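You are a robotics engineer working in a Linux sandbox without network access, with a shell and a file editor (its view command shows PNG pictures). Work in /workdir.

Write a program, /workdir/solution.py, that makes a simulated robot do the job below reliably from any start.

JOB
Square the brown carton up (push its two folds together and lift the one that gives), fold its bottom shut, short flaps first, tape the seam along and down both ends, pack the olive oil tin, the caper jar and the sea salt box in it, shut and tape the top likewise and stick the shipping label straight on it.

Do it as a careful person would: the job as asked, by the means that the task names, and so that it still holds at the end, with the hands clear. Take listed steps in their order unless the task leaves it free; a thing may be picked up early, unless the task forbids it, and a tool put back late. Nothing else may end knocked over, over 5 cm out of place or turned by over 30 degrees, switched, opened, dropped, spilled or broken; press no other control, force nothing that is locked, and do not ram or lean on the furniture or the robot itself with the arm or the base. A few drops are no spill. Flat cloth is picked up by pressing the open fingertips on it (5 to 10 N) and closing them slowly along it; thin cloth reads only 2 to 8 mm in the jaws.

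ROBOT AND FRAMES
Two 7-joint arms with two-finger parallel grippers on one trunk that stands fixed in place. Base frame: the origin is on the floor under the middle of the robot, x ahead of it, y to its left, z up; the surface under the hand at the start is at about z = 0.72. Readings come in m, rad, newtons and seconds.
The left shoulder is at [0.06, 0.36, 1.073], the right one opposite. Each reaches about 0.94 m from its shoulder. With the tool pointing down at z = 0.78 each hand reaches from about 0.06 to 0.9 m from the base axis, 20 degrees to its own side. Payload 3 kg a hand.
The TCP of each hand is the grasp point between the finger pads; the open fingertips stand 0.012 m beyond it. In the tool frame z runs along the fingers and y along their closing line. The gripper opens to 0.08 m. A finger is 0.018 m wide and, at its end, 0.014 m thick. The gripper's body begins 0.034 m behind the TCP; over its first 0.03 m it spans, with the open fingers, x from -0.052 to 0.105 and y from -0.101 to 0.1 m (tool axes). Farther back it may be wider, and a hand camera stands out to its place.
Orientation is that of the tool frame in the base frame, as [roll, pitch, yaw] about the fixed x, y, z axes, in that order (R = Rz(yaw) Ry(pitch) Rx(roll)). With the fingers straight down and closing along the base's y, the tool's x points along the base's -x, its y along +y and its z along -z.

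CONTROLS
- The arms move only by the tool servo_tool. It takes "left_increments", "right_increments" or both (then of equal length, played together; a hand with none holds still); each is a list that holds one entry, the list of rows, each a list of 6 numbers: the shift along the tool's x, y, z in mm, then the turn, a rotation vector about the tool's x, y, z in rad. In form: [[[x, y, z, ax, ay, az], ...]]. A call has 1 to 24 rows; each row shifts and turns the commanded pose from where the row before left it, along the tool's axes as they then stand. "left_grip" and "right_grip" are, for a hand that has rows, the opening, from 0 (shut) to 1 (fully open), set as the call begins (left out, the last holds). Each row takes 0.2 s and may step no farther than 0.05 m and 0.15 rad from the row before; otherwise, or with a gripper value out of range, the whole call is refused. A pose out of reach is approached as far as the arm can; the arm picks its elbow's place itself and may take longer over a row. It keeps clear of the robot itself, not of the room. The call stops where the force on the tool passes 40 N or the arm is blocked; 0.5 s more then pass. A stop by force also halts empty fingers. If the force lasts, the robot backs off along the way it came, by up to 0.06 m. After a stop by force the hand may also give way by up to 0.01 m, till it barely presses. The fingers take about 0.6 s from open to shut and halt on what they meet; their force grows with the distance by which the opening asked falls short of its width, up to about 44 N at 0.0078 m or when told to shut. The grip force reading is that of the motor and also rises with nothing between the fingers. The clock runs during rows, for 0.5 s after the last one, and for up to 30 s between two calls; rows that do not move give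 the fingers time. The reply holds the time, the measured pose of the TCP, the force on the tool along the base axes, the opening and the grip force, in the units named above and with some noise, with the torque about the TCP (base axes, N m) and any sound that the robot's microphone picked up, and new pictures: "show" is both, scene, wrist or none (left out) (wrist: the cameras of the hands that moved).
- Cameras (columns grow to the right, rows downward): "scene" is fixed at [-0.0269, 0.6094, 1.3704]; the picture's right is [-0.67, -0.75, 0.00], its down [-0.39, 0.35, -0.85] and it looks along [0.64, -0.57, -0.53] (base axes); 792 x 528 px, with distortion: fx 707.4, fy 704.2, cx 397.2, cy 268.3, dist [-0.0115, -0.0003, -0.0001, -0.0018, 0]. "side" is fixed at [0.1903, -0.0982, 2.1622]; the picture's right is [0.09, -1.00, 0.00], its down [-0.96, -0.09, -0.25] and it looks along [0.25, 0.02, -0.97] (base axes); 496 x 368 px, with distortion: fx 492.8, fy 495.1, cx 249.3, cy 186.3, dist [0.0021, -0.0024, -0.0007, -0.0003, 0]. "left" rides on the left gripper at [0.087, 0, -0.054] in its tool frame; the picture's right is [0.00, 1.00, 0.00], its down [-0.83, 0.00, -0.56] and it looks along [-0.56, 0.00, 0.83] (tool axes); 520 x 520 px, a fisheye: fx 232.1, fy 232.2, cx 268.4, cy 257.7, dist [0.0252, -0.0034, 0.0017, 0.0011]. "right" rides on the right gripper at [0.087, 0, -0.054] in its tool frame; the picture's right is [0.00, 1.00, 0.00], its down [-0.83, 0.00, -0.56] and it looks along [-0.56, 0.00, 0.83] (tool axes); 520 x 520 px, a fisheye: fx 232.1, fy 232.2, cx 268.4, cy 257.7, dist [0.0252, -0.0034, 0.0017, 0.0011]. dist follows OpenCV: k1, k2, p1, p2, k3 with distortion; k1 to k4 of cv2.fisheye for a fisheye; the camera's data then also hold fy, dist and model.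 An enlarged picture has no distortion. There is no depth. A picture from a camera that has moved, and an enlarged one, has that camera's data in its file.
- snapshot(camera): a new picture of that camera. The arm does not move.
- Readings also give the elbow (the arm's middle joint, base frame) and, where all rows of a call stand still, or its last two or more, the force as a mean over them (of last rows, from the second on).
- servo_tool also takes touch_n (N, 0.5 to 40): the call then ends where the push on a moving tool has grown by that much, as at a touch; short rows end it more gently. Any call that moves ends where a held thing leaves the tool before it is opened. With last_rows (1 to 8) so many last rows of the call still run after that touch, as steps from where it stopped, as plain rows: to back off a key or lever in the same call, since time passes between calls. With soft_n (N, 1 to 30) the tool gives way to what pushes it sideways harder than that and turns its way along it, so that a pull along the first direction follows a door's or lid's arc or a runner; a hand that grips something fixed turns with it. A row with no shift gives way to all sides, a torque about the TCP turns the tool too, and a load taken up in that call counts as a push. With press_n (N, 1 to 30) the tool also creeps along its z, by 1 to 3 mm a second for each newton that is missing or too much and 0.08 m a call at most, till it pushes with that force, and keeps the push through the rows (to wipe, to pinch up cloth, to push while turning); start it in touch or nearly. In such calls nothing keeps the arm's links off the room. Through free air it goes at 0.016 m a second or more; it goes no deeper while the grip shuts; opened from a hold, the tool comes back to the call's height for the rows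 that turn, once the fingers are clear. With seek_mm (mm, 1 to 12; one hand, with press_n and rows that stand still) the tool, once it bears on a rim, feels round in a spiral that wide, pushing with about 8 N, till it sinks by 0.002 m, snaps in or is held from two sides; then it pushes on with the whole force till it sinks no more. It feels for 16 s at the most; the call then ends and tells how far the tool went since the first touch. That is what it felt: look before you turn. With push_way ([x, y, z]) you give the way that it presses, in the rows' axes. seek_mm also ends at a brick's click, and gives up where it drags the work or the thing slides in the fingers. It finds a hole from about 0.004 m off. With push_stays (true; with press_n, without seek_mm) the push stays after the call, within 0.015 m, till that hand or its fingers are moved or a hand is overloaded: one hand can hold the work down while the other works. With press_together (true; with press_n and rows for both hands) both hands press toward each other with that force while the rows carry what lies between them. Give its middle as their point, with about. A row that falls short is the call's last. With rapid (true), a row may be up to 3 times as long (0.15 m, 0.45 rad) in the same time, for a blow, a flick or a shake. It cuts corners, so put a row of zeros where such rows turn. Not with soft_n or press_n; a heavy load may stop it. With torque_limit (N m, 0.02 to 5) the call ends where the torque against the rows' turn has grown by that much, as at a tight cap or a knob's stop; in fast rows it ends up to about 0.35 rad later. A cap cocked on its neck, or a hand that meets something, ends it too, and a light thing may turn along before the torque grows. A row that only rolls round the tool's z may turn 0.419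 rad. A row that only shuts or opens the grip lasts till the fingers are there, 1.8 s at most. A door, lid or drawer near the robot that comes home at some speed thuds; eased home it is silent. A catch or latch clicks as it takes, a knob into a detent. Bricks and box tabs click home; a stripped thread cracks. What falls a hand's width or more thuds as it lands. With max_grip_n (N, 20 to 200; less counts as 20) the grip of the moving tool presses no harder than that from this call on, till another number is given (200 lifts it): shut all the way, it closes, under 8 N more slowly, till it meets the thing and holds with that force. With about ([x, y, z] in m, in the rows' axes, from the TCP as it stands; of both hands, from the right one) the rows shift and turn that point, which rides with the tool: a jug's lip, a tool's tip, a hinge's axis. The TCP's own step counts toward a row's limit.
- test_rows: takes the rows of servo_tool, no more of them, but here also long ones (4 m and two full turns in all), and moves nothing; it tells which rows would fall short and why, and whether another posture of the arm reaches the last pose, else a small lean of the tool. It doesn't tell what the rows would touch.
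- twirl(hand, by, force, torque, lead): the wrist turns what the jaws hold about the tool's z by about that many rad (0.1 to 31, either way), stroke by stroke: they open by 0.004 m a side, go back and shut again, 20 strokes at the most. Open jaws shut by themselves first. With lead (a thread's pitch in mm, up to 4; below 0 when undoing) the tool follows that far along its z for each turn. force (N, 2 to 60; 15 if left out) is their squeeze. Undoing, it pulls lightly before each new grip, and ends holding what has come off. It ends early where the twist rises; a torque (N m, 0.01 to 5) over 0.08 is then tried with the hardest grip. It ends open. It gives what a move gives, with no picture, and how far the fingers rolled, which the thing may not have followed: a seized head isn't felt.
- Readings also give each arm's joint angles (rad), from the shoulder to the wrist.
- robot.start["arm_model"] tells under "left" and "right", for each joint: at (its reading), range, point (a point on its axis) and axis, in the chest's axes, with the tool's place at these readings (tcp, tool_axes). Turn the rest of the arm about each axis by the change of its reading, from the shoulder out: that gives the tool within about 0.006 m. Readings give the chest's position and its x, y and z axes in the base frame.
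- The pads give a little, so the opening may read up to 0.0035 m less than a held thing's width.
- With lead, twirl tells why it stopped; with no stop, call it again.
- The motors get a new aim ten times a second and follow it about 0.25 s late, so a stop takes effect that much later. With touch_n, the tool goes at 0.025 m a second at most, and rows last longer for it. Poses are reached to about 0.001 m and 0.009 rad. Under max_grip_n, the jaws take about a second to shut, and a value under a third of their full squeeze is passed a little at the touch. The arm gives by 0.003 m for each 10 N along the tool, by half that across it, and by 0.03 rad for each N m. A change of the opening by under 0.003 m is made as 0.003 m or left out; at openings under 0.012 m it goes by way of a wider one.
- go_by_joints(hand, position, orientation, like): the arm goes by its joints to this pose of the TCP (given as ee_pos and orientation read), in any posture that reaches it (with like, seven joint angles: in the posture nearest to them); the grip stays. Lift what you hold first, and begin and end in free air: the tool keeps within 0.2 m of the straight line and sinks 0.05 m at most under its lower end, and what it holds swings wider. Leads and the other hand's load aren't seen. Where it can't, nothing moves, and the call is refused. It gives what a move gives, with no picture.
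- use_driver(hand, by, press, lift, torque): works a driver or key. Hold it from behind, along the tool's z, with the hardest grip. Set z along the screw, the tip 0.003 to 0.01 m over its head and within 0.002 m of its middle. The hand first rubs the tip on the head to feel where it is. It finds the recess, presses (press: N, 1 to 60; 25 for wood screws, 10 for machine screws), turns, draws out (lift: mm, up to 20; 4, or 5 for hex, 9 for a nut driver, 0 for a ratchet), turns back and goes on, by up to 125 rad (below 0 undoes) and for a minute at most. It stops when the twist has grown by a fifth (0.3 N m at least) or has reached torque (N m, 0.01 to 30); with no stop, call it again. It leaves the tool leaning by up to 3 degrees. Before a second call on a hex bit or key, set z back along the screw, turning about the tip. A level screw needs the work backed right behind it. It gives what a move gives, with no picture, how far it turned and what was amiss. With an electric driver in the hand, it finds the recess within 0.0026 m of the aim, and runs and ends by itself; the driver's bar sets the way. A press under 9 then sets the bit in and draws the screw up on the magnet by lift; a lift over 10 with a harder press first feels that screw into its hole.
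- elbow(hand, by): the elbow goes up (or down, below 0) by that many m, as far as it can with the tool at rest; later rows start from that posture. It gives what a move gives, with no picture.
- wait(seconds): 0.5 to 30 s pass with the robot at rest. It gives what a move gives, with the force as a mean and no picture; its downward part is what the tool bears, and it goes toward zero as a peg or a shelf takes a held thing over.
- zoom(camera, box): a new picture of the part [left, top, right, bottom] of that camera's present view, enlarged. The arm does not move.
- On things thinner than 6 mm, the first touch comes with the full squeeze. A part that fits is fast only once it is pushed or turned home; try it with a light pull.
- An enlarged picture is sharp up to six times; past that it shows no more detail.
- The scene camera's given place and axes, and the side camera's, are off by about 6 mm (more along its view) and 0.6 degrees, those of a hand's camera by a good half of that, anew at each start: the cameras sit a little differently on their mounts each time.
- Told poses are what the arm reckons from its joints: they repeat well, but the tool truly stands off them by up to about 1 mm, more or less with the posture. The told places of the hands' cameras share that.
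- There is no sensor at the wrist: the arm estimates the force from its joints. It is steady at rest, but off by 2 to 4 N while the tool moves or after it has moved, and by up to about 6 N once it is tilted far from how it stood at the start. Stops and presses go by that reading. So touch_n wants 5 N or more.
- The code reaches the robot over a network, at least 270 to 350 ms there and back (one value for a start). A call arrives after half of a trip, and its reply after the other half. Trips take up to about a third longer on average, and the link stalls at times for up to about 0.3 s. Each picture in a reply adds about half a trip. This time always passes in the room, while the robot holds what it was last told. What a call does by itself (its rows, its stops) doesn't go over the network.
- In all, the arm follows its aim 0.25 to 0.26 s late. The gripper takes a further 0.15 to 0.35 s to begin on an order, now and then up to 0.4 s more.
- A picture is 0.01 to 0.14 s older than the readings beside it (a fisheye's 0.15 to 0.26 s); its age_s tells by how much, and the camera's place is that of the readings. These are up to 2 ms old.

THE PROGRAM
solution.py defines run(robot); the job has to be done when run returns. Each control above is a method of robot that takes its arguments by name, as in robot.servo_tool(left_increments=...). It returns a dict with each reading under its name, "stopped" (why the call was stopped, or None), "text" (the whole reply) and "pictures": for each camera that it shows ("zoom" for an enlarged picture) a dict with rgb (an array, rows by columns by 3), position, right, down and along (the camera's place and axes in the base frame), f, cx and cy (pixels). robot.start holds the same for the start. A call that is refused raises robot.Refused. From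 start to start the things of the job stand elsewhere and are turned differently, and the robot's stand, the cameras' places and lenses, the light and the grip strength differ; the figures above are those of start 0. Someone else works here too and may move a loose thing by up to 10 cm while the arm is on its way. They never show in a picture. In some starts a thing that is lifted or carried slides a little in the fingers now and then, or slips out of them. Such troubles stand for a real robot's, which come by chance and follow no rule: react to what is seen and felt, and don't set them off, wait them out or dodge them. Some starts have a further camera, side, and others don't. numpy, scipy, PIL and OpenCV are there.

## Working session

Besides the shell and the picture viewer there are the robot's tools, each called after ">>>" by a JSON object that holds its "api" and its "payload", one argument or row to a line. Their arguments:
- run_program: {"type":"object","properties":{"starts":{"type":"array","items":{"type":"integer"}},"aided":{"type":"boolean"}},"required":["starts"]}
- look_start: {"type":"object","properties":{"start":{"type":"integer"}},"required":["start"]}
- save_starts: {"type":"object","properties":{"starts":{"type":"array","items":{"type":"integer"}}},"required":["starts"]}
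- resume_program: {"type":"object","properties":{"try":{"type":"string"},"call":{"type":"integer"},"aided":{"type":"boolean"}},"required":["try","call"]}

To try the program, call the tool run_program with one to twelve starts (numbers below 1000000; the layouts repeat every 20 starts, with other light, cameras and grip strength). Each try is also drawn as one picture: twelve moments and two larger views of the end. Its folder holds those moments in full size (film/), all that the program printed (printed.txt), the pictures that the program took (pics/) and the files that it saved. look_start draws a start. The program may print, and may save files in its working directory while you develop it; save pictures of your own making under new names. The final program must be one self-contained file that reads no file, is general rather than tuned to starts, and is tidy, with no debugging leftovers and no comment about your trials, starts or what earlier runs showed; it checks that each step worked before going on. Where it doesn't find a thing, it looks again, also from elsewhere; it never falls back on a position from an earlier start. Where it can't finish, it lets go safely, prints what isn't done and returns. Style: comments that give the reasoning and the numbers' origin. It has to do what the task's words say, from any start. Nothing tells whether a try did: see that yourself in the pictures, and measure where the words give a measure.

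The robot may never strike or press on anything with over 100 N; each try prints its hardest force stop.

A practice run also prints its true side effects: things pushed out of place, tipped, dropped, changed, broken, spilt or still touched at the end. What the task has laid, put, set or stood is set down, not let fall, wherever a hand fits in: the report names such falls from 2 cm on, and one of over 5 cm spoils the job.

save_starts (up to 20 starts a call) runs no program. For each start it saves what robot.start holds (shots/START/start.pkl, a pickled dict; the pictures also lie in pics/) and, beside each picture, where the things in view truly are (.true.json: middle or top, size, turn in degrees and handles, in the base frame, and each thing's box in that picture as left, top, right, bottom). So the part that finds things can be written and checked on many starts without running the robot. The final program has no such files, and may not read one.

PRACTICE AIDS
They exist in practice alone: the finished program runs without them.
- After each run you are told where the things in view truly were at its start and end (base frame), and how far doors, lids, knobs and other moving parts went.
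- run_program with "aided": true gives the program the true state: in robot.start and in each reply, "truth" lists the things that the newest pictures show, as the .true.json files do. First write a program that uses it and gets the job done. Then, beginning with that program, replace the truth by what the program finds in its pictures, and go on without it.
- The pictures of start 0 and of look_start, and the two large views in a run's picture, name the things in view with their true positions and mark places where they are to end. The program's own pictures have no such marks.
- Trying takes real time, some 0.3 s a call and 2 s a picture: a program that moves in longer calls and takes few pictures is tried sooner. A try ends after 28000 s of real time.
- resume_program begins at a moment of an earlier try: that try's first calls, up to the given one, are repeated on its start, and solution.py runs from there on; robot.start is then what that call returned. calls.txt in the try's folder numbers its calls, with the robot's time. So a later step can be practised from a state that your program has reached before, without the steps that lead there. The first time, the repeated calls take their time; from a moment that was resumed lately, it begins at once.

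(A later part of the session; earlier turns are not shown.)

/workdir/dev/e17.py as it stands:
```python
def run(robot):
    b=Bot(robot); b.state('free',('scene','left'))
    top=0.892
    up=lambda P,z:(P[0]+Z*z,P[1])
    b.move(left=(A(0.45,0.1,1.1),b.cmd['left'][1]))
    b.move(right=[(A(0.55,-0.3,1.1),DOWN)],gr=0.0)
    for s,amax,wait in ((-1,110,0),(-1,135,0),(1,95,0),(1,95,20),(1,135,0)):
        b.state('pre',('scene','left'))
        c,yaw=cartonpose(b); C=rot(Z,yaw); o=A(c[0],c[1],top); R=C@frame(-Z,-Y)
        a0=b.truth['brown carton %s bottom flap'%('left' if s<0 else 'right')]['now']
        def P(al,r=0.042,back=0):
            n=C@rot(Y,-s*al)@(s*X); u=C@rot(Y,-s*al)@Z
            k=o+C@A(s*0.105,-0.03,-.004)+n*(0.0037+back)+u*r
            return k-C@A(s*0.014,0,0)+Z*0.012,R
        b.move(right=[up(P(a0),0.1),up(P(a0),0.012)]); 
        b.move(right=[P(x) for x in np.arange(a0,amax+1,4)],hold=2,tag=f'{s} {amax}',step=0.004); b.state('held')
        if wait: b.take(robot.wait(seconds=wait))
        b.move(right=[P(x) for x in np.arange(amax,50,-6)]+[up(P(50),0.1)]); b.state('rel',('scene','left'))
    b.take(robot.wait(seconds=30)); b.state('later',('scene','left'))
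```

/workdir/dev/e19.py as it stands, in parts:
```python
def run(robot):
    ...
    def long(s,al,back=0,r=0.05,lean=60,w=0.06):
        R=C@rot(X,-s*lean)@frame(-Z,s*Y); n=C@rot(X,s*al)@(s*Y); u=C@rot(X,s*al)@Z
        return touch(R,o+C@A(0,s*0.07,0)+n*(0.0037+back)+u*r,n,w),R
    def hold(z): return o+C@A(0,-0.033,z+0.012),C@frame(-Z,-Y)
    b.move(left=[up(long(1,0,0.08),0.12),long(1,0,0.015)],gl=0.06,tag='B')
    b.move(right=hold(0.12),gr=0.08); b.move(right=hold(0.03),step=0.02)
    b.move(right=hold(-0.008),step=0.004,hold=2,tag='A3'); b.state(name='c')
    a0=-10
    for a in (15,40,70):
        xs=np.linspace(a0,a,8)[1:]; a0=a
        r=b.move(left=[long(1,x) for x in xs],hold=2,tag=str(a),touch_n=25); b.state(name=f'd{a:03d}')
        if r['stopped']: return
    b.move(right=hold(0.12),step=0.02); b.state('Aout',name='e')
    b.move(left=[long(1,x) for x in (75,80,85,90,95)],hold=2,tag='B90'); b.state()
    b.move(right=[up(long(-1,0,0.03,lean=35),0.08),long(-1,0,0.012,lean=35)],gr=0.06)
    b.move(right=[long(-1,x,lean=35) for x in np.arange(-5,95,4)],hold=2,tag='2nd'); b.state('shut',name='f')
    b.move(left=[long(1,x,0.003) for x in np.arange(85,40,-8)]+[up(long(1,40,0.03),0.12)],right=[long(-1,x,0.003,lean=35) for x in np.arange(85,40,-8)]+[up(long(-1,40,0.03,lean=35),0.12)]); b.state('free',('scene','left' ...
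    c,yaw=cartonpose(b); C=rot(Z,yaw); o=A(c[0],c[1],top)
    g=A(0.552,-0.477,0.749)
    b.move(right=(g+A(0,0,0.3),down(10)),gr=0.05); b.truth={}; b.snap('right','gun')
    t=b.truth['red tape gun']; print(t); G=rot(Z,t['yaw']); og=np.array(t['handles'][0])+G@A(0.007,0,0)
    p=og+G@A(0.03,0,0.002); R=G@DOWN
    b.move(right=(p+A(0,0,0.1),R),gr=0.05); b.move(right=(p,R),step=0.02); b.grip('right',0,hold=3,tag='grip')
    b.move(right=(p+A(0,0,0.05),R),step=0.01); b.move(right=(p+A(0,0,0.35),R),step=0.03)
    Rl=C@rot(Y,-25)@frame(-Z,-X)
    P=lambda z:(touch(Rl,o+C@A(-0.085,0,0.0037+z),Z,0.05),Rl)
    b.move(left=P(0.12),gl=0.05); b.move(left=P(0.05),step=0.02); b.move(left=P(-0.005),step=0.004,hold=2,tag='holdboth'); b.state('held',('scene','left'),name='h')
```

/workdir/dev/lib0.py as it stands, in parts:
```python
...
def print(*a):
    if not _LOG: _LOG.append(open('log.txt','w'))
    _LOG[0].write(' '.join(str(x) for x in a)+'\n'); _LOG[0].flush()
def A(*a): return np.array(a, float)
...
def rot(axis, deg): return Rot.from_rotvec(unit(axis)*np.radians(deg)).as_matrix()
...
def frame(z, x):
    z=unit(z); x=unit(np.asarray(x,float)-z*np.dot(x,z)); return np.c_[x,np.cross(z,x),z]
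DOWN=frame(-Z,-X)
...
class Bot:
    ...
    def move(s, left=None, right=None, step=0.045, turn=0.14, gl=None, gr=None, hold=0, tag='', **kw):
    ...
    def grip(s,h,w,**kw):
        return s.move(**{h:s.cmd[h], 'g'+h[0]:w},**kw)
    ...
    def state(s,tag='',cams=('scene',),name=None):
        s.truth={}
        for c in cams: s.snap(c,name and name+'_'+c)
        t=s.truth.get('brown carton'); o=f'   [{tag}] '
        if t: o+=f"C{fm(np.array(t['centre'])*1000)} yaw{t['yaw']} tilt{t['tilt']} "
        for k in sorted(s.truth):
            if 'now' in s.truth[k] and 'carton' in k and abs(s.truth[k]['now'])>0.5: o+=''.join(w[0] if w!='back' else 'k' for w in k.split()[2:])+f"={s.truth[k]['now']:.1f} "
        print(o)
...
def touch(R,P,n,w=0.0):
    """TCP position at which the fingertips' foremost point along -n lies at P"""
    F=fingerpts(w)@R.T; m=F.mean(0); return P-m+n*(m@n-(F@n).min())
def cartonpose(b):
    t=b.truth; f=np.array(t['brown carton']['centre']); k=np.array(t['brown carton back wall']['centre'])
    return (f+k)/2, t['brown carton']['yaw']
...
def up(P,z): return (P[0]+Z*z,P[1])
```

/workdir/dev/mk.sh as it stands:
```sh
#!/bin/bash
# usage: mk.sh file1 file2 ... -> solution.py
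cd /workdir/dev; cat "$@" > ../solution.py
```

```bash
cd /workdir; dev/L; dev/M 3 520 '*_scene' h_left
```

```text
/workdir/runs/025_start5
   [free] C(474,-265,841) yaw-3.0 tilt90 kw=92.8 ftf=1.0 lbf=78.2 lw=87.2 rbf=89.1 rw=87.2 
#3 B l p(486,-90,948) e(-0,0,-1) a0.2 F(2.8,-1.0,2.6) o60.2
#6 A3 r p(480,-226,896) e(1,0,-0) a0.3 F(-1.8,-2.3,4.4) o80.0
   [] C(474,-265,841) yaw-3.0 tilt90 kw=92.8 ftf=1.0 lbf=97.1 lw=87.2 rbf=97.0 rw=87.2 
#8 15 l p(485,-120,948) e(-0,1,1) a0.1 F(3.9,1.6,1.7) o60.2
   [] C(473,-268,841) yaw-3.0 tilt89 kbf=8.7 kw=92.8 ftf=1.0 lbf=97.9 lw=87.2 rbf=97.7 rw=87.2 
#10 40 l p(484,-140,940) e(0,1,1) a0.1 F(2.1,3.2,3.0) o60.2
   [] C(473,-284,840) yaw-3.0 tilt83 kbf=7.8 kw=92.8 ftf=3.2 lbf=104.4 lw=87.2 rbf=103.9 rw=87.2 
#12 70 l p(485,-153,925) e(2,4,1) a0.2 F(3.6,11.0,3.4) o60.2
   [] C(472,-302,839) yaw-3.0 tilt82 kw=92.9 fbf=12.1 ftf=9.0 lbf=106.1 lw=87.1 rbf=105.3 rw=87.1 
   [Aout] C(468,-357,841) yaw-3.0 tilt90 kbf=-1.1 kw=92.8 fbf=1.2 ftf=0.7 lbf=86.8 lw=87.2 rbf=85.5 rw=87.2 
#16 B90 l p(482,-164,905) e(-1,-1,-0) a0.2 F(3.3,-1.1,2.4) o60.2
   [] C(468,-357,841) yaw-3.0 tilt90 kbf=-1.1 kw=92.8 fbf=1.2 ftf=0.7 lbf=86.8 lw=87.2 rbf=85.5 rw=87.2 
#20 2nd r p(481,-221,912) e(1,-1,2) a0.7 F(-1.2,-2.3,7.3) o60.2
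   [shut] C(470,-324,841) yaw-3.0 tilt90 kw=92.4 fbf=19.1 lbf=87.3 lw=87.6 rbf=85.3 rw=87.6 
   [free] C(469,-325,841) yaw-3.0 tilt90 kbf=1.4 ktf=0.8 kw=92.6 fbf=6.7 lbf=86.8 lw=87.4 rbf=85.3 rw=87.4 
{'name': 'red tape gun', 'centre': [0.552, -0.477, 0.749], 'size': [0.307, 0.125, 0.058], 'yaw': 10.0, 'tilt': 0, 'foot_top_z': [0.72, 0.778], 'handles': [[0.463, -0.509, 0.749]]}
#29 grip r p(500,-502,751) e(1,1,-0) a0.3 F(-1.6,-0.8,6.9) o22.1
  STOP stopped in row 16 (left hand): the force on the tool passed its limit at 43 N (the readings are
#34 holdboth l p(385,-254,930) e(0,0,0) a0.0 F(0.9,-1.0,2.6) o49.9
   [held] C(468,-328,841) yaw-3.0 tilt90 kbf=1.3 ktf=-0.9 kw=92.6 fbf=6.5 ftf=1.7 lbf=86.8 lw=87.4 rbf=85.2 
```

View /tmp/a.jpg

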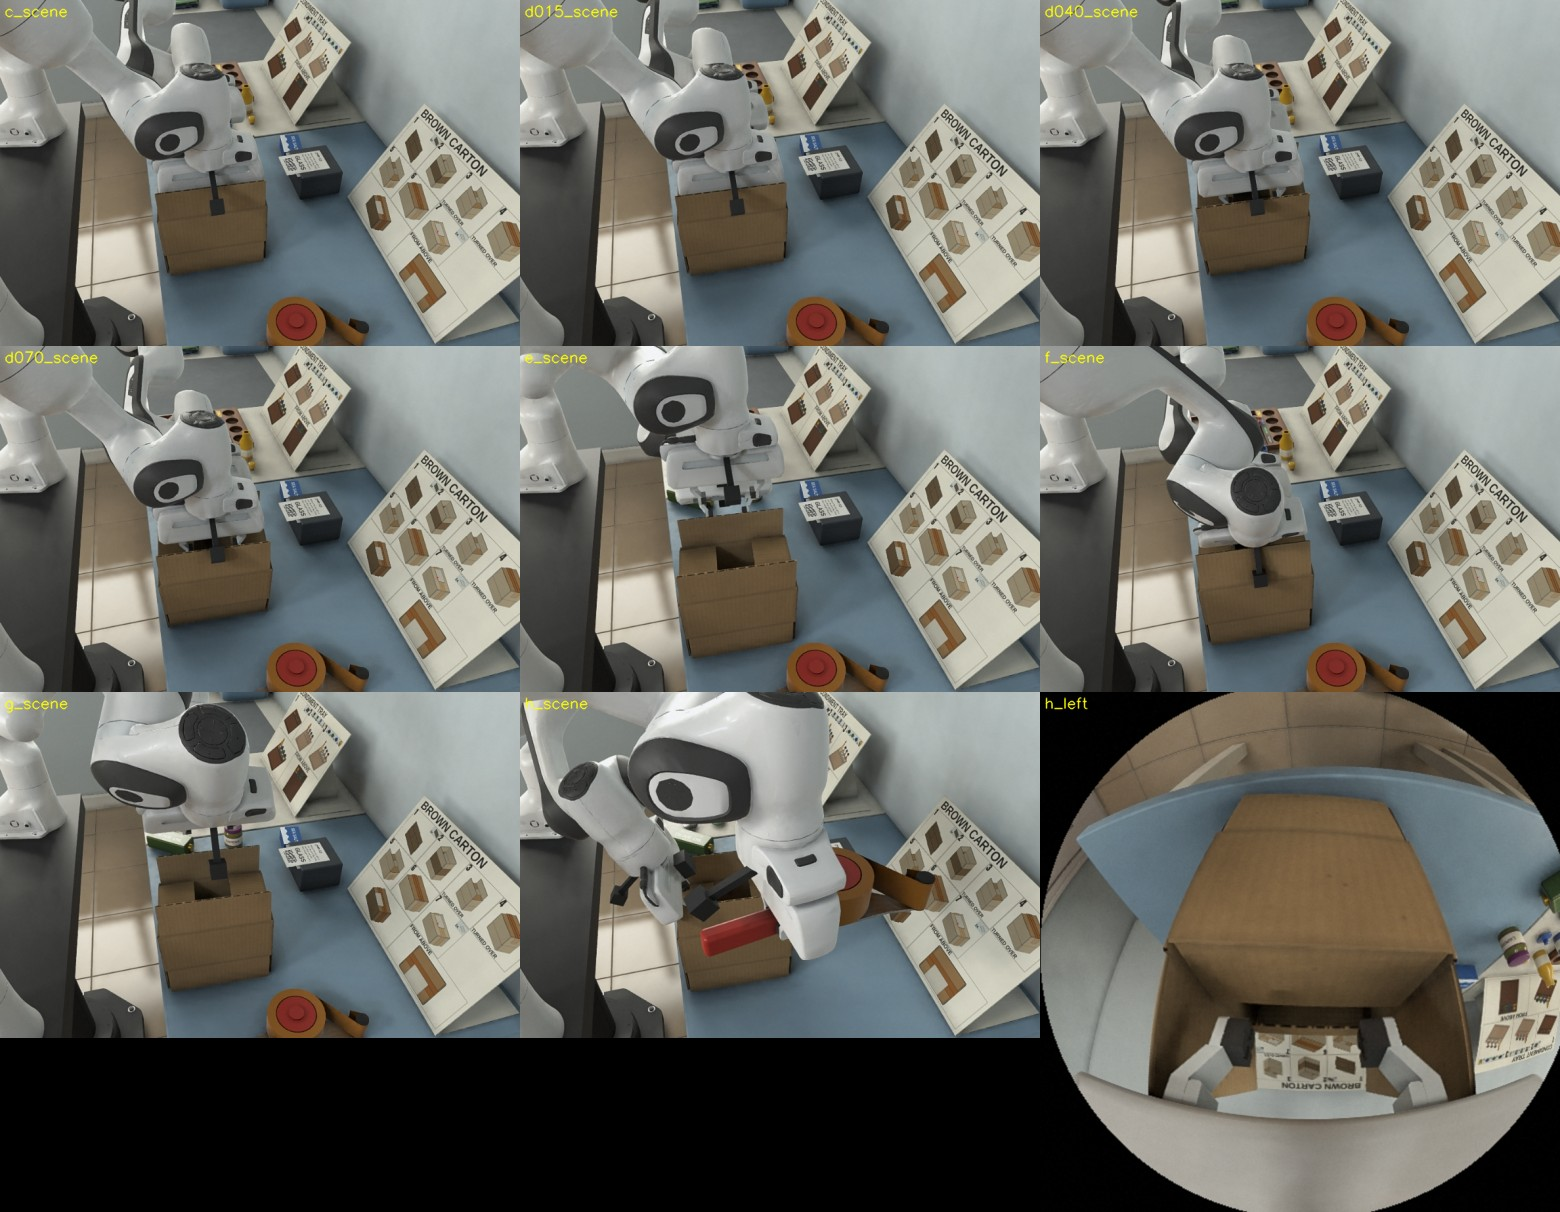

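```bash
cd /workdir
cd dev; python3 - <<'E'
s=open('e19.py').read()
s=s.replace('''    def hold(z): return o+C@A(0,-0.033,z+0.012),C@frame(-Z,-Y)
    b.move(left=[up(long(1,0,0.08),0.12),long(1,0,0.015)],gl=0.06,tag='B')
''','''    def hold(z):
        R=C@rot(X,8)@frame(-Z,-Y); return touch(R,o+C@A(0,-0.028,z),Z,0.08),R
    def edge(s,be,lift=0):
        lam=np.interp(be,[0,25,60,90],[20,35,35,45]); d=np.interp(be,[0,15,40,70,90],[.004,.004,.002,.001,.002])
        R=C@rot(X,-s*lam)@frame(-Z,s*Y); n=C@rot(X,s*be)@(s*Y); u=C@rot(X,s*be)@Z
        k=o+C@A(0,s*0.07,0)+n*0.0037+u*np.interp(be,[50,80],[0.0705,0.055])
        p=k-R@A(0,0,0.012) if be+lam<90 else touch(R,k,n,0.06)
        return p+Z*(lift-d),R
    b.move(left=edge(1,0,0.15),gl=0.06,tag='B')
''')
a=s.index("    a0=-10"); e=s.index("    b.move(right=[up(long(-1,0,0.03")
s=s[:a]+'''    b.move(left=edge(1,0,0.015),step=0.03); b.move(left=edge(1,0),step=0.003,hold=2,tag='on'); b.state()
    a0=0
    for a in (10,20,38):
        xs=np.linspace(a0,a,8)[1:]; a0=a
        r=b.move(left=[edge(1,x) for x in xs],hold=2,tag=str(a)); b.state(name=f'd{a:03d}')
        if r['stopped']: return
    b.move(right=up(hold(0),0.14),step=0.02); b.state('Aout',name='e')
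    b.move(right=up(long(-1,0,0.03,lean=35),0.08))
    b.move(left=[edge(1,x) for x in np.arange(42,91,4)],hold=2,tag='B90'); b.state()
'''+s[e:]
s=s.replace("b.move(left=[long(1,x,0.003) for x in np.arange(85,40,-8)]+[up(long(1,40,0.03),0.12)]","b.move(left=[edge(1,x,0.003) for x in np.arange(85,40,-8)]+[edge(1,40,0.15)]")
s=s.replace("b.move(left=P(0.12),gl=0.05)","b.move(left=[(P(0.15)[0],DOWN),P(0.12)],gl=0.05)")
open('e20.py','w').write(s)
E
./mk.sh lib0.py e20.py
```

```text
(no output)
```

>>> {"api": "resume_program", "payload": {
  "try": "024_start5",
  "call": 51,
  "aided": true
}}

```text
start 5: the program ran to its end; ended at 168 s after 40 calls; force stops 1, the hardest at 44 N; side effects: order back bottom is still touched; order gun is still touched; picture: runs/026_start5/film.png
truly, at the start (base frame, m): brown carton middle [0.518, -0.125, 0.722], turned -90.0 degrees; olive oil tin middle [0.422, 0.16, 0.74], turned -38.0 degrees; brown carton inside top [0.473, -0.125, 0.793], turned -90.0 degrees; caper jar middle [0.596, 0.136, 0.753], turned -19.0 degrees; sea salt box middle [0.755, 0.088, 0.74], turned -99.0 degrees; shipping label middle [0.743, -0.045, 0.795], turned -90.0 degrees; brown carton back top flap middle [0.604, -0.265, 0.731], turned to 0.0 degrees (shut 90.0, open 0.0); brown carton back wall middle [0.518, -0.265, 0.731], turned to 178.0 degrees (shut 90.0, open 0.0); brown carton front top flap middle [0.604, -0.125, 0.722], turned to 0.0 degrees (shut 90.0, open 0.0); green lid middle [0.513, 0.265, 0.732], turned -90.0 degrees; brown carton right top flap middle [0.6, -0.3, 0.724], turned to -0.0 degrees (shut 90.0, open 0.0); brown carton left top flap middle [0.6, -0.09, 0.728], turned to 0.0 degrees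 (shut 90.0, open 0.0); blue lid middle [0.598, 0.265, 0.732], turned -90.0 degrees; brown carton right wall middle [0.518, -0.3, 0.724], turned to 2.0 degrees (shut 90.0, open 0.0); brown carton left wall middle [0.518, -0.09, 0.728], turned to 2.0 degrees (shut 90.0, open 0.0); black lid middle [0.428, 0.265, 0.732], turned -90.0 degrees
truly, at the end (base frame, m): brown carton middle [0.48, -0.208, 0.842], turned -2.0 degrees; olive oil tin middle [0.422, 0.16, 0.74], turned -38.0 degrees; brown carton inside top [0.483, -0.137, 0.886], turned -2.0 degrees; caper jar middle [0.596, 0.136, 0.753], turned -19.0 degrees; sea salt box middle [0.755, 0.088, 0.74], turned -99.0 degrees; shipping label middle [0.743, -0.045, 0.795], turned -90.0 degrees; brown carton left bottom flap middle [0.415, -0.135, 0.89], turned to 87.6 degrees (shut 90.0, open 0.0); red tape gun middle [0.55, -0.476, 1.099], turned 10.0 degrees; brown carton left wall middle [0.38, -0.132, 0.841], turned to 87.2 degrees (shut 90.0, open 0.0); brown carton back bottom flap middle [0.491, -0.099, 0.903], turned to 72.4 degrees (shut 90.0, open 0.0); brown carton front bottom flap middle [0.48, -0.207, 0.928], turned to 1.3 degrees (shut 90.0, open 0.0); brown carton back wall middle [0.493, -0.065, 0.842], turned to 92.8 degrees (shut 90.0, open 0.0); brown carton right bottom flap middle [0.558, -0.138, 0.889], turned to 89.2 degrees (shut 90.0, open 0.0); brown carton left top flap middle [0.38, -0.132, 0.759], turned to 0.0 degrees (shut 90.0, open 0.0); brown carton front top flap middle [0.48, -0.207, 0.755], turned to 1.7 degrees (shut 90.0, open 0.0); brown carton back top flap middle [0.493, -0.065, 0.755], turned to 0.4 degrees (shut 90.0, open 0.0)
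truly, parts that move: brown carton back top flap turns from 90 (shut) to 0 (open) degrees: 0 at the start, -4.5 to 14.2 on the way, 0.4 at the end; brown carton back wall turns from 90 (shut) to 0 (open) degrees: 178 at the start, 92.3 to 178 on the way, 92.8 at the end; brown carton front top flap turns from 90 (shut) to 0 (open) degrees: 0 at the start, 0 to 1.9 on the way, 1.7 at the end; brown carton right top flap turns from 90 (shut) to 0 (open) degrees: -0 at the start, -0 to -0 on the way, -0 at the end; brown carton left top flap turns from 90 (shut) to 0 (open) degrees: 0 at the start, 0 to 0 on the way, 0 at the end; brown carton right wall turns from 90 (shut) to 0 (open) degrees: 2 at the start, 2 to 87.7 on the way, 87.2 at the end; brown carton left wall turns from 90 (shut) to 0 (open) degrees: 2 at the start, 2 to 87.7 on the way, 87.2 at the end; brown carton left bottom flap turns from 90 (shut) to 0 (open) degrees: 78.2 at the start, 78.2 to 97 on the way, 87.6 at the end
```

```bash
cd /workdir; dev/L; dev/M 3 520 '*_scene' h_left
```

```text
/workdir/runs/026_start5
   [free] C(474,-265,841) yaw-3.0 tilt90 kw=92.8 ftf=1.0 lbf=78.2 lw=87.2 rbf=89.1 rw=87.2 
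#3 B l p(466,-132,1107) e(0,0,0) a0.0 F(1.6,-0.4,0.0) o60.2
    ['left hand out of reach, approached as far as the arm can: row 5 (row 5: the arm would meet the other arm; short by 0.029 m and 0.105 rad)']
    ['right hand out of reach, approached as far as the arm can: row 1 (row 1: the arm would meet the other arm; short by 0.029 m and 0.122 rad)']
    ['right hand out of reach, approached as far as the arm can: row 1 (row 1: the arm would meet the other arm; short by 0.018 m and 0.052 rad)']
#6 A3 r p(587,-182,1052) e(0,0,0) a0.0 F(0.7,-1.5,1.8) o80.0
    ['right hand out of reach, approached as far as the arm can: row 1 (row 1: the arm would meet the other arm; short by 0.003 m and 0.0 rad)']
   [] C(474,-265,841) yaw-3.0 tilt90 kw=92.8 ftf=1.0 lbf=78.2 lw=87.2 rbf=89.1 rw=87.2 
#9 on l p(484,-117,974) e(-1,-1,4) a0.4 F(1.2,-1.8,9.0) o60.2
   [] C(474,-265,841) yaw-3.0 tilt90 kbf=0.6 kw=92.8 lbf=78.2 lw=87.2 rbf=89.1 rw=87.2 
#11 10 l p(484,-128,973) e(-1,-1,4) a0.3 F(-0.3,1.4,8.9) o60.2
   [] C(474,-268,841) yaw-3.0 tilt90 kbf=8.2 ktf=-1.5 kw=92.8 lbf=78.2 lw=87.2 rbf=87.3 rw=87.2 
#13 20 l p(484,-138,971) e(-0,-0,5) a0.2 F(-0.4,1.1,11.7) o60.2
   [] C(474,-272,841) yaw-3.0 tilt90 kbf=14.1 ktf=-3.0 kw=92.7 lbf=78.2 lw=87.3 rbf=87.6 rw=87.3 
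#15 38 l p(483,-157,964) e(-0,0,7) a0.3 F(1.1,0.9,13.8) o60.2
   [] C(473,-275,841) yaw-3.0 tilt90 kbf=28.4 ktf=-4.5 kw=92.8 lbf=78.7 lw=87.2 rbf=88.1 rw=87.2 
   [Aout] C(474,-274,841) yaw-3.0 tilt90 kbf=30.3 ktf=-3.1 kw=92.8 lbf=79.5 lw=87.2 rbf=88.2 rw=87.2 
#20 B90 l p(482,-171,911) e(-0,-1,2) a0.3 F(1.2,-2.0,6.6) o60.2
   [] C(475,-260,842) yaw-3.0 tilt90 kbf=87.6 ktf=6.7 kw=92.8 lbf=89.4 lw=87.2 rbf=89.6 rw=87.2 
#24 2nd r p(482,-226,918) e(2,-6,8) a0.4 F(-4.7,-16.9,23.8) o60.2
   [shut] C(478,-221,863) yaw-3.0 tilt102 kbf=60.3 ktf=14.2 kw=92.3 fbf=1.5 lbf=96.7 lw=87.7 rbf=96.4 rw=87.7 
   [free] C(479,-205,841) yaw-3.0 tilt90 kbf=50.5 ktf=0.9 kw=92.8 fbf=1.4 lbf=86.9 lw=87.2 rbf=88.6 rw=87.2 
{'name': 'red tape gun', 'centre': [0.552, -0.477, 0.749], 'size': [0.307, 0.125, 0.058], 'yaw': 10.0, 'tilt': 0, 'foot_top_z': [0.72, 0.778], 'handles': [[0.463, -0.509, 0.749]]}
#33 grip r p(501,-502,750) e(1,0,-1) a0.2 F(-0.5,-0.8,1.5) o22.1
  STOP stopped in row 15 (left hand): the force on the tool passed its limit at 44 N (the readings are
#38 holdboth l p(395,-135,926) e(0,0,0) a0.0 F(3.0,-0.3,2.0) o50.2
   [held] C(480,-208,842) yaw-2.0 tilt90 kbf=72.4 kw=92.8 fbf=1.3 ftf=1.7 lbf=87.6 lw=87.2 rbf=89.2 
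```

```bash
cd /workdir
cd dev; python3 - <<'E'
s=open('e20.py').read()
s=s.replace("    b.move(left=edge(1,0,0.15),gl=0.06,tag='B')\n","    b.move(left=(A(0.45,0.1,1.1),b.cmd['left'][1]))\n")
s=s.replace("    b.move(left=edge(1,0,0.015),step=0.03);","    b.move(left=[(edge(1,0,0.1)[0]+Y*0.12,edge(1,0)[1]),(edge(1,0,0.02)[0]+Y*0.05,edge(1,0)[1])],gl=0.06); b.move(left=edge(1,0,0.015),step=0.03);")
s=s.replace("b.move(right=up(hold(0),0.14),step=0.02)","b.move(right=[up(hold(0),0.07),(hold(0.14)[0]-Y*0.06,hold(0)[1])],step=0.02)")
s=s.replace("b.move(right=up(long(-1,0,0.03,lean=35),0.08))","b.move(right=up(long(-1,0,0.03,lean=35),0.1))")
s=s.replace("b.move(right=[up(long(-1,0,0.03,lean=35),0.08),long(-1,0,0.012,lean=35)],gr=0.06)","b.move(right=[long(-1,0,0.03,lean=35)],gr=0.06)")
s=s.replace("np.arange(-5,95,4)","np.arange(-15,94,4)")
open('e21.py','w').write(s)
E
./mk.sh lib0.py e21.py
```

```text
(no output)
```

>>> {"api": "resume_program", "payload": {
  "try": "024_start5",
  "call": 51,
  "aided": true
}}

```text
start 5: the program ran to its end; ended at 175 s after 41 calls; force stops 0; side effects: order back bottom is still touched; order gun is still touched; order front bottom is still touched; picture: runs/027_start5/film.png
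truly, at the start (base frame, m): brown carton middle [0.518, -0.125, 0.722], turned -90.0 degrees; olive oil tin middle [0.422, 0.16, 0.74], turned -38.0 degrees; brown carton inside top [0.473, -0.125, 0.793], turned -90.0 degrees; caper jar middle [0.596, 0.136, 0.753], turned -19.0 degrees; sea salt box middle [0.755, 0.088, 0.74], turned -99.0 degrees; shipping label middle [0.743, -0.045, 0.795], turned -90.0 degrees; brown carton back top flap middle [0.604, -0.265, 0.731], turned to 0.0 degrees (shut 90.0, open 0.0); brown carton back wall middle [0.518, -0.265, 0.731], turned to 178.0 degrees (shut 90.0, open 0.0); brown carton front top flap middle [0.604, -0.125, 0.722], turned to 0.0 degrees (shut 90.0, open 0.0); green lid middle [0.513, 0.265, 0.732], turned -90.0 degrees; brown carton right top flap middle [0.6, -0.3, 0.724], turned to -0.0 degrees (shut 90.0, open 0.0); brown carton left top flap middle [0.6, -0.09, 0.728], turned to 0.0 degrees (shut 90.0, open 0.0); blue lid middle [0.598, 0.265, 0.732], turned -90.0 degrees; brown carton right wall middle [0.518, -0.3, 0.724], turned to 2.0 degrees (shut 90.0, open 0.0); brown carton left wall middle [0.518, -0.09, 0.728], turned to 2.0 degrees (shut 90.0, open 0.0); black lid middle [0.428, 0.265, 0.732], turned -90.0 degrees
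truly, at the end (base frame, m): brown carton middle [0.484, -0.192, 0.841], turned -4.0 degrees; olive oil tin middle [0.422, 0.16, 0.74], turned -38.0 degrees; brown carton inside top [0.489, -0.12, 0.886], turned -4.0 degrees; caper jar middle [0.596, 0.136, 0.753], turned -19.0 degrees; sea salt box middle [0.755, 0.088, 0.74], turned -99.0 degrees; shipping label middle [0.743, -0.045, 0.795], turned -90.0 degrees; brown carton left bottom flap middle [0.421, -0.117, 0.89], turned to 87.7 degrees (shut 90.0, open 0.0); red tape gun middle [0.549, -0.475, 1.099], turned 10.0 degrees; brown carton left wall middle [0.386, -0.113, 0.841], turned to 87.2 degrees (shut 90.0, open 0.0); brown carton back bottom flap middle [0.498, -0.083, 0.903], turned to 73.0 degrees (shut 90.0, open 0.0); brown carton front bottom flap middle [0.484, -0.192, 0.928], turned to -0.0 degrees (shut 90.0, open 0.0); brown carton back wall middle [0.5, -0.049, 0.842], turned to 92.8 degrees (shut 90.0, open 0.0); brown carton right bottom flap middle [0.563, -0.124, 0.889], turned to 89.2 degrees (shut 90.0, open 0.0); brown carton left top flap middle [0.386, -0.112, 0.759], turned to -0.0 degrees (shut 90.0, open 0.0); brown carton front top flap middle [0.484, -0.189, 0.755], turned to 3.7 degrees (shut 90.0, open 0.0); brown carton back top flap middle [0.501, -0.049, 0.755], turned to -0.1 degrees (shut 90.0, open 0.0)
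truly, parts that move: brown carton back top flap turns from 90 (shut) to 0 (open) degrees: 0 at the start, -1.8 to 3.9 on the way, -0.1 at the end; brown carton back wall turns from 90 (shut) to 0 (open) degrees: 178 at the start, 92.6 to 178 on the way, 92.8 at the end; brown carton front top flap turns from 90 (shut) to 0 (open) degrees: 0 at the start, 0 to 3.7 on the way, 3.7 at the end; brown carton right top flap turns from 90 (shut) to 0 (open) degrees: -0 at the start, -0 to -0 on the way, 0 at the end; brown carton left top flap turns from 90 (shut) to 0 (open) degrees: 0 at the start, 0 to 0 on the way, -0 at the end; brown carton right wall turns from 90 (shut) to 0 (open) degrees: 2 at the start, 2 to 87.4 on the way, 87.2 at the end; brown carton left wall turns from 90 (shut) to 0 (open) degrees: 2 at the start, 2 to 87.4 on the way, 87.2 at the end; brown carton left bottom flap turns from 90 (shut) to 0 (open) degrees: 78.2 at the start, 78.2 to 96.9 on the way, 87.7 at the end
```

```bash
cd /workdir; dev/L; dev/M 3 520 'd038_scene' '[efgh]_scene' g_left h_left
```

```text
/workdir/runs/027_start5
   [free] C(474,-265,841) yaw-3.0 tilt90 kw=92.8 ftf=1.0 lbf=78.2 lw=87.2 rbf=89.1 rw=87.2 
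#6 A3 r p(480,-223,897) e(1,1,-0) a0.4 F(-0.7,-1.2,3.6) o80.0
   [] C(474,-265,841) yaw-3.0 tilt90 kw=92.8 ftf=1.0 lbf=96.8 lw=87.2 rbf=97.0 rw=87.2 
#10 on l p(485,-116,974) e(-0,-1,4) a0.3 F(-0.1,-0.7,8.3) o60.2
   [] C(473,-265,841) yaw-3.0 tilt90 kw=92.8 ftf=1.0 lbf=96.8 lw=87.2 rbf=96.9 rw=87.2 
#12 10 l p(485,-126,972) e(1,1,4) a0.2 F(-0.1,2.2,6.6) o60.2
   [] C(473,-266,841) yaw-3.0 tilt90 kbf=8.8 kw=92.8 ftf=1.5 lbf=96.8 lw=87.2 rbf=96.9 rw=87.2 
#14 20 l p(484,-137,970) e(0,1,4) a0.1 F(0.5,2.1,12.2) o60.2
   [] C(473,-269,841) yaw-3.0 tilt90 kbf=16.2 ktf=-1.8 kw=92.8 ftf=3.3 lbf=96.8 lw=87.2 rbf=96.7 rw=87.2 
#16 38 l p(483,-157,961) e(0,0,3) a0.3 F(2.9,0.6,7.7) o60.2
   [] C(473,-269,841) yaw-3.0 tilt90 kbf=34.2 ktf=-1.8 kw=92.8 ftf=3.4 lbf=96.8 lw=87.2 rbf=96.7 rw=87.2 
   [Aout] C(473,-269,841) yaw-3.0 tilt90 kbf=34.5 ktf=-1.8 kw=92.8 lbf=96.7 lw=87.2 rbf=96.6 rw=87.2 
#21 B90 l p(483,-170,911) e(1,-0,3) a0.2 F(2.0,-1.6,5.6) o59.8
   [] C(475,-258,841) yaw-3.0 tilt90 kbf=87.0 ktf=3.9 kw=92.8 lbf=90.9 lw=87.2 rbf=94.2 rw=87.2 
#25 2nd r p(480,-224,908) e(1,-4,0) a0.5 F(-1.9,-13.7,4.3) o60.2
   [shut] C(478,-209,841) yaw-3.0 tilt90 kbf=65.4 ktf=1.9 kw=92.6 fbf=7.5 lbf=86.9 lw=87.4 rbf=89.0 rw=87.4 
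   [free] C(484,-188,841) yaw-4.0 tilt90 kbf=49.8 kw=92.8 fbf=-1.0 ftf=1.1 lbf=84.5 lw=87.2 rbf=88.6 rw=87.2 
{'name': 'red tape gun', 'centre': [0.552, -0.477, 0.749], 'size': [0.307, 0.125, 0.058], 'yaw': 10.0, 'tilt': 0, 'foot_top_z': [0.72, 0.778], 'handles': [[0.463, -0.509, 0.749]]}
#34 grip r p(501,-502,750) e(1,1,-1) a0.3 F(-2.9,-4.0,3.9) o22.1
#39 holdboth l p(402,-117,926) e(-0,-6,20) a4.7 F(-0.4,-1.4,39.1) o49.9
   [held] C(484,-192,841) yaw-4.0 tilt90 kbf=73.0 kw=92.8 ftf=3.7 lbf=87.7 lw=87.2 rbf=89.2 
```

View /tmp/a.jpg

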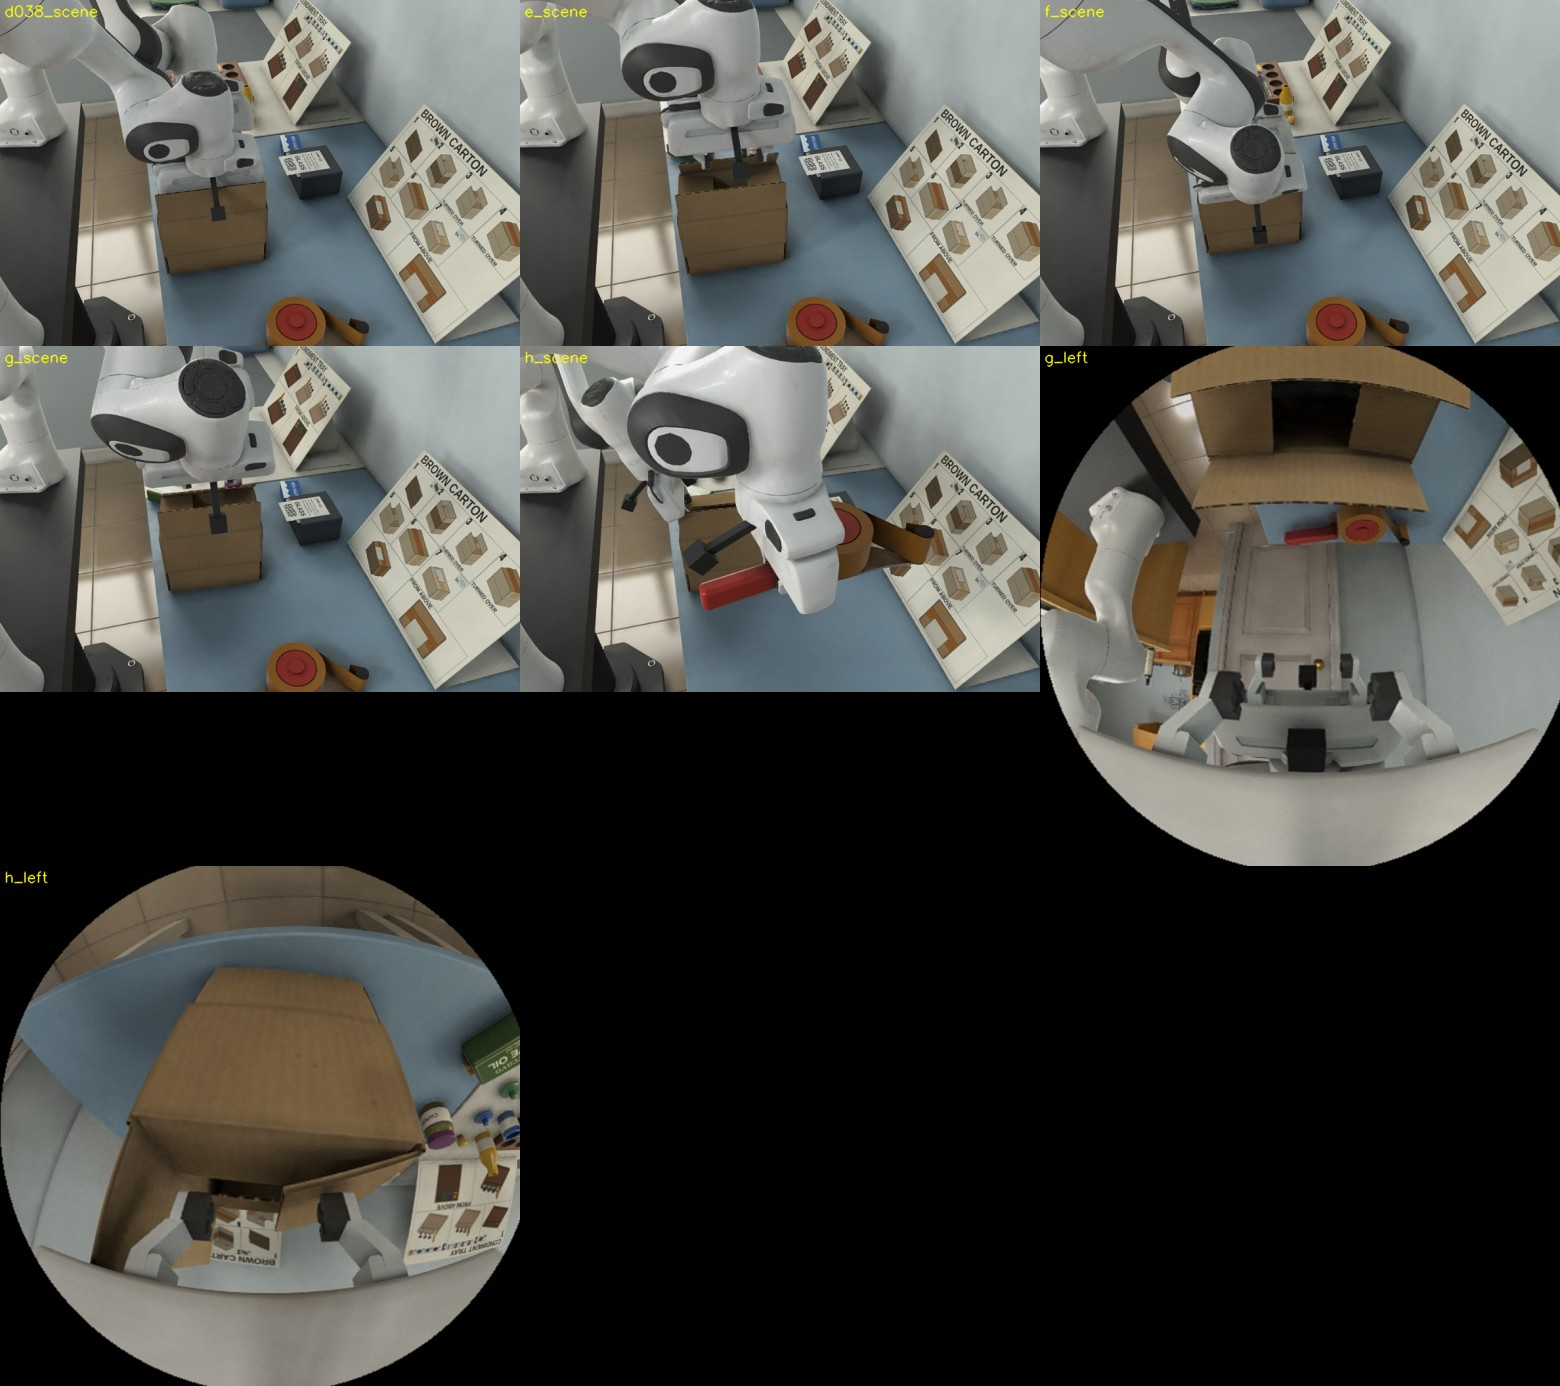

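```bash
cd /workdir; sed -n '68,72p' runs/027_start5/calls.txt; cd dev; cat > e22.py <<'E'
def run(robot):
    b=Bot(robot)
    C=rot(Z,-3); o=A(0.481,-0.1945,0.892)
    def edge(s,be,lift=0):
        lam=np.interp(be,[0,25,45,80],[20,35,35,55]); d=np.interp(be,[0,15,40,70,90],[.004,.004,.002,.001,.002])
        R=C@rot(X,-s*lam)@frame(-Z,s*Y); n=C@rot(X,s*be)@(s*Y); u=C@rot(X,s*be)@Z
        k=o+C@A(0,s*0.07,0)+n*0.0037+u*0.0705
        p=k-R@A(0,0,0.012) if be+lam<90 else k-u*np.interp(be,[55,80],[0.009,0.016])-R@A(0.009,0,0.012)
        return p+Z*(lift-d),R
    b.cmd['left']=edge(1,38)
    b.move(right=edge(-1,0,0.05),gr=0.06); b.move(right=edge(-1,0,0.012)); b.move(right=edge(-1,0),step=0.003)
    b.move(right=[edge(-1,x) for x in np.arange(2,39,2)],hold=2,tag='A38'); b.state()
    xs=np.arange(41,91,3)
    b.move(left=[edge(1,x) for x in xs],right=[edge(-1,x) for x in xs],hold=2,tag='shut'); b.state(name='f')
    xs=np.arange(85,44,-8)
    b.move(left=[edge(1,x,0.004) for x in xs]+[(edge(1,45,0.1)[0]+Y*0.06,edge(1,45)[1])],right=[edge(-1,x,0.004) for x in xs]+[(edge(-1,45,0.1)[0]-Y*0.06,edge(-1,45)[1])]); b.state('free',('scene','left'),name='g')
    c,yaw=cartonpose(b); C=rot(Z,yaw); o=A(c[0],c[1],0.892); print(o,yaw)
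    G=rot(Z,10); og=A(0.463,-0.509,0.749)+G@A(0.007,0,0)
    p=og+G@A(0.03,0,0.002); R=G@DOWN
    b.move(right=[(p+A(0,0,0.3),R),(p+A(0,0,0.1),R)],gr=0.05); b.move(right=(p,R),step=0.02); b.grip('right',0,hold=3,tag='grip')
    b.move(right=(p+A(0,0,0.05),R),step=0.01); b.move(right=(p+A(0,0,0.35),R),step=0.03)
    Rl=C@rot(Y,-25)@frame(-Z,-X)
    P=lambda z:(touch(Rl,o+C@A(-0.085,0,0.0037+z),Z,0.04),Rl)
    b.move(left=[(P(0.15)[0],DOWN),P(0.12)],gl=0.04); b.move(left=P(0.055),step=0.02); b.move(left=P(-0.006),step=0.004,hold=2,tag='holdboth'); b.state('held',('scene','left'),name='h')
E
./mk.sh lib0.py e22.py
```

```text
68 126.7 s snapshot
69 129.6 s servo_tool
70 129.9 s snapshot
71 131.8 s servo_tool
72 135.6 s servo_tool
```

>>> {"api": "resume_program", "payload": {
  "try": "027_start5",
  "call": 70,
  "aided": true
}}

```text
start 5: the program ran to its end; ended at 175 s after 20 calls; force stops 0; side effects: order back bottom is still touched; order front bottom is still touched; order gun is still touched; picture: runs/028_start5/film.png
truly, at the start (base frame, m): brown carton middle [0.518, -0.125, 0.722], turned -90.0 degrees; olive oil tin middle [0.422, 0.16, 0.74], turned -38.0 degrees; brown carton inside top [0.473, -0.125, 0.793], turned -90.0 degrees; caper jar middle [0.596, 0.136, 0.753], turned -19.0 degrees; sea salt box middle [0.755, 0.088, 0.74], turned -99.0 degrees; shipping label middle [0.743, -0.045, 0.795], turned -90.0 degrees; brown carton back top flap middle [0.604, -0.265, 0.731], turned to 0.0 degrees (shut 90.0, open 0.0); brown carton back wall middle [0.518, -0.265, 0.731], turned to 178.0 degrees (shut 90.0, open 0.0); brown carton front top flap middle [0.604, -0.125, 0.722], turned to 0.0 degrees (shut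 90.0, open 0.0); green lid middle [0.513, 0.265, 0.732], turned -90.0 degrees; brown carton right top flap middle [0.6, -0.3, 0.724], turned to -0.0 degrees (shut 90.0, open 0.0); brown carton left top flap middle [0.6, -0.09, 0.728], turned to 0.0 degrees (shut 90.0, open 0.0); blue lid middle [0.598, 0.265, 0.732], turned -90.0 degrees; brown carton right wall middle [0.518, -0.3, 0.724], turned to 2.0 degrees (shut 90.0, open 0.0); brown carton left wall middle [0.518, -0.09, 0.728], turned to 2.0 degrees (shut 90.0, open 0.0); black lid middle [0.428, 0.265, 0.732], turned -90.0 degrees
truly, at the end (base frame, m): brown carton middle [0.473, -0.257, 0.841], turned -4.0 degrees; olive oil tin middle [0.422, 0.16, 0.74], turned -38.0 degrees; brown carton inside top [0.478, -0.185, 0.886], turned -4.0 degrees; caper jar middle [0.596, 0.136, 0.753], turned -19.0 degrees; sea salt box middle [0.755, 0.088, 0.74], turned -99.0 degrees; shipping label middle [0.743, -0.045, 0.795], turned -90.0 degrees; brown carton left bottom flap middle [0.41, -0.182, 0.888], turned to 89.6 degrees (shut 90.0, open 0.0); brown carton left wall middle [0.375, -0.178, 0.841], turned to 87.2 degrees (shut 90.0, open 0.0); red tape gun middle [0.553, -0.475, 1.098], turned 10.0 degrees; brown carton front bottom flap middle [0.475, -0.221, 0.894], turned to 87.4 degrees (shut 90.0, open 0.0); brown carton back bottom flap middle [0.487, -0.15, 0.893], turned to 88.6 degrees (shut 90.0, open 0.0); brown carton back wall middle [0.489, -0.114, 0.841], turned to 92.8 degrees (shut 90.0, open 0.0); brown carton left top flap middle [0.375, -0.178, 0.759], turned to 0.0 degrees (shut 90.0, open 0.0); brown carton right bottom flap middle [0.552, -0.189, 0.888], turned to 89.6 degrees (shut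 90.0, open 0.0); brown carton front top flap middle [0.473, -0.256, 0.755], turned to 1.0 degrees (shut 90.0, open 0.0); brown carton back top flap middle [0.489, -0.115, 0.755], turned to 1.1 degrees (shut 90.0, open 0.0)
truly, parts that move: brown carton back top flap turns from 90 (shut) to 0 (open) degrees: 0 at the start, -1.8 to 1.3 on the way, 1.1 at the end; brown carton back wall turns from 90 (shut) to 0 (open) degrees: 178 at the start, 92.8 to 178 on the way, 92.8 at the end; brown carton front top flap turns from 90 (shut) to 0 (open) degrees: 0 at the start, 0 to 3.4 on the way, 1 at the end; brown carton right top flap turns from 90 (shut) to 0 (open) degrees: -0 at the start, -0 to -0 on the way, -0 at the end; brown carton left top flap turns from 90 (shut) to 0 (open) degrees: 0 at the start, 0 to 0 on the way, 0 at the end; brown carton right wall turns from 90 (shut) to 0 (open) degrees: 2 at the start, 2 to 87.2 on the way, 87.2 at the end; brown carton left wall turns from 90 (shut) to 0 (open) degrees: 2 at the start, 2 to 87.2 on the way, 87.2 at the end; brown carton left bottom flap turns from 90 (shut) to 0 (open) degrees: 78.2 at the start, 78.2 to 96.9 on the way, 89.6 at the end
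```

```bash
cd /workdir; dev/L; dev/M 3 520 '[efgh]_scene' g_left h_left
```

```text
/workdir/runs/028_start5
#4 A38 r p(480,-231,961) e(1,0,4) a0.3 F(-1.7,0.0,10.7) o59.8
   [] C(474,-268,841) yaw-3.0 tilt90 kbf=35.2 ktf=-1.0 kw=92.8 fbf=38.0 ftf=2.7 lbf=90.4 lw=87.2 rbf=93.0 rw=87.2 
#6 shut l p(483,-173,911) e(1,2,2) a0.3 F(0.3,0.3,5.5) o60.2
#6 shut r p(480,-215,911) e(0,0,2) a0.1 F(-1.5,-1.4,5.1) o60.2
   [] C(474,-266,841) yaw-3.0 tilt90 kbf=86.9 ktf=1.3 kw=92.8 fbf=87.3 ftf=0.6 lbf=89.6 lw=87.2 rbf=89.6 rw=87.2 
   [free] C(474,-266,841) yaw-3.0 tilt90 kbf=45.1 ktf=1.1 kw=92.8 fbf=45.6 ftf=0.9 lbf=88.5 lw=87.2 rbf=88.7 rw=87.2 
[ 0.4815 -0.1945  0.892 ] -3.0
#13 grip r p(498,-501,750) e(-2,1,-1) a0.3 F(0.3,0.7,3.5) o22.1
#18 holdboth l p(392,-190,910) e(1,-0,5) a0.4 F(1.0,-2.1,9.1) o39.0
   [held] C(473,-257,841) yaw-4.0 tilt90 kbf=88.5 ktf=1.1 kw=92.8 fbf=87.3 ftf=1.0 lbf=89.6 lw=87.2 rbf=89.6 
```

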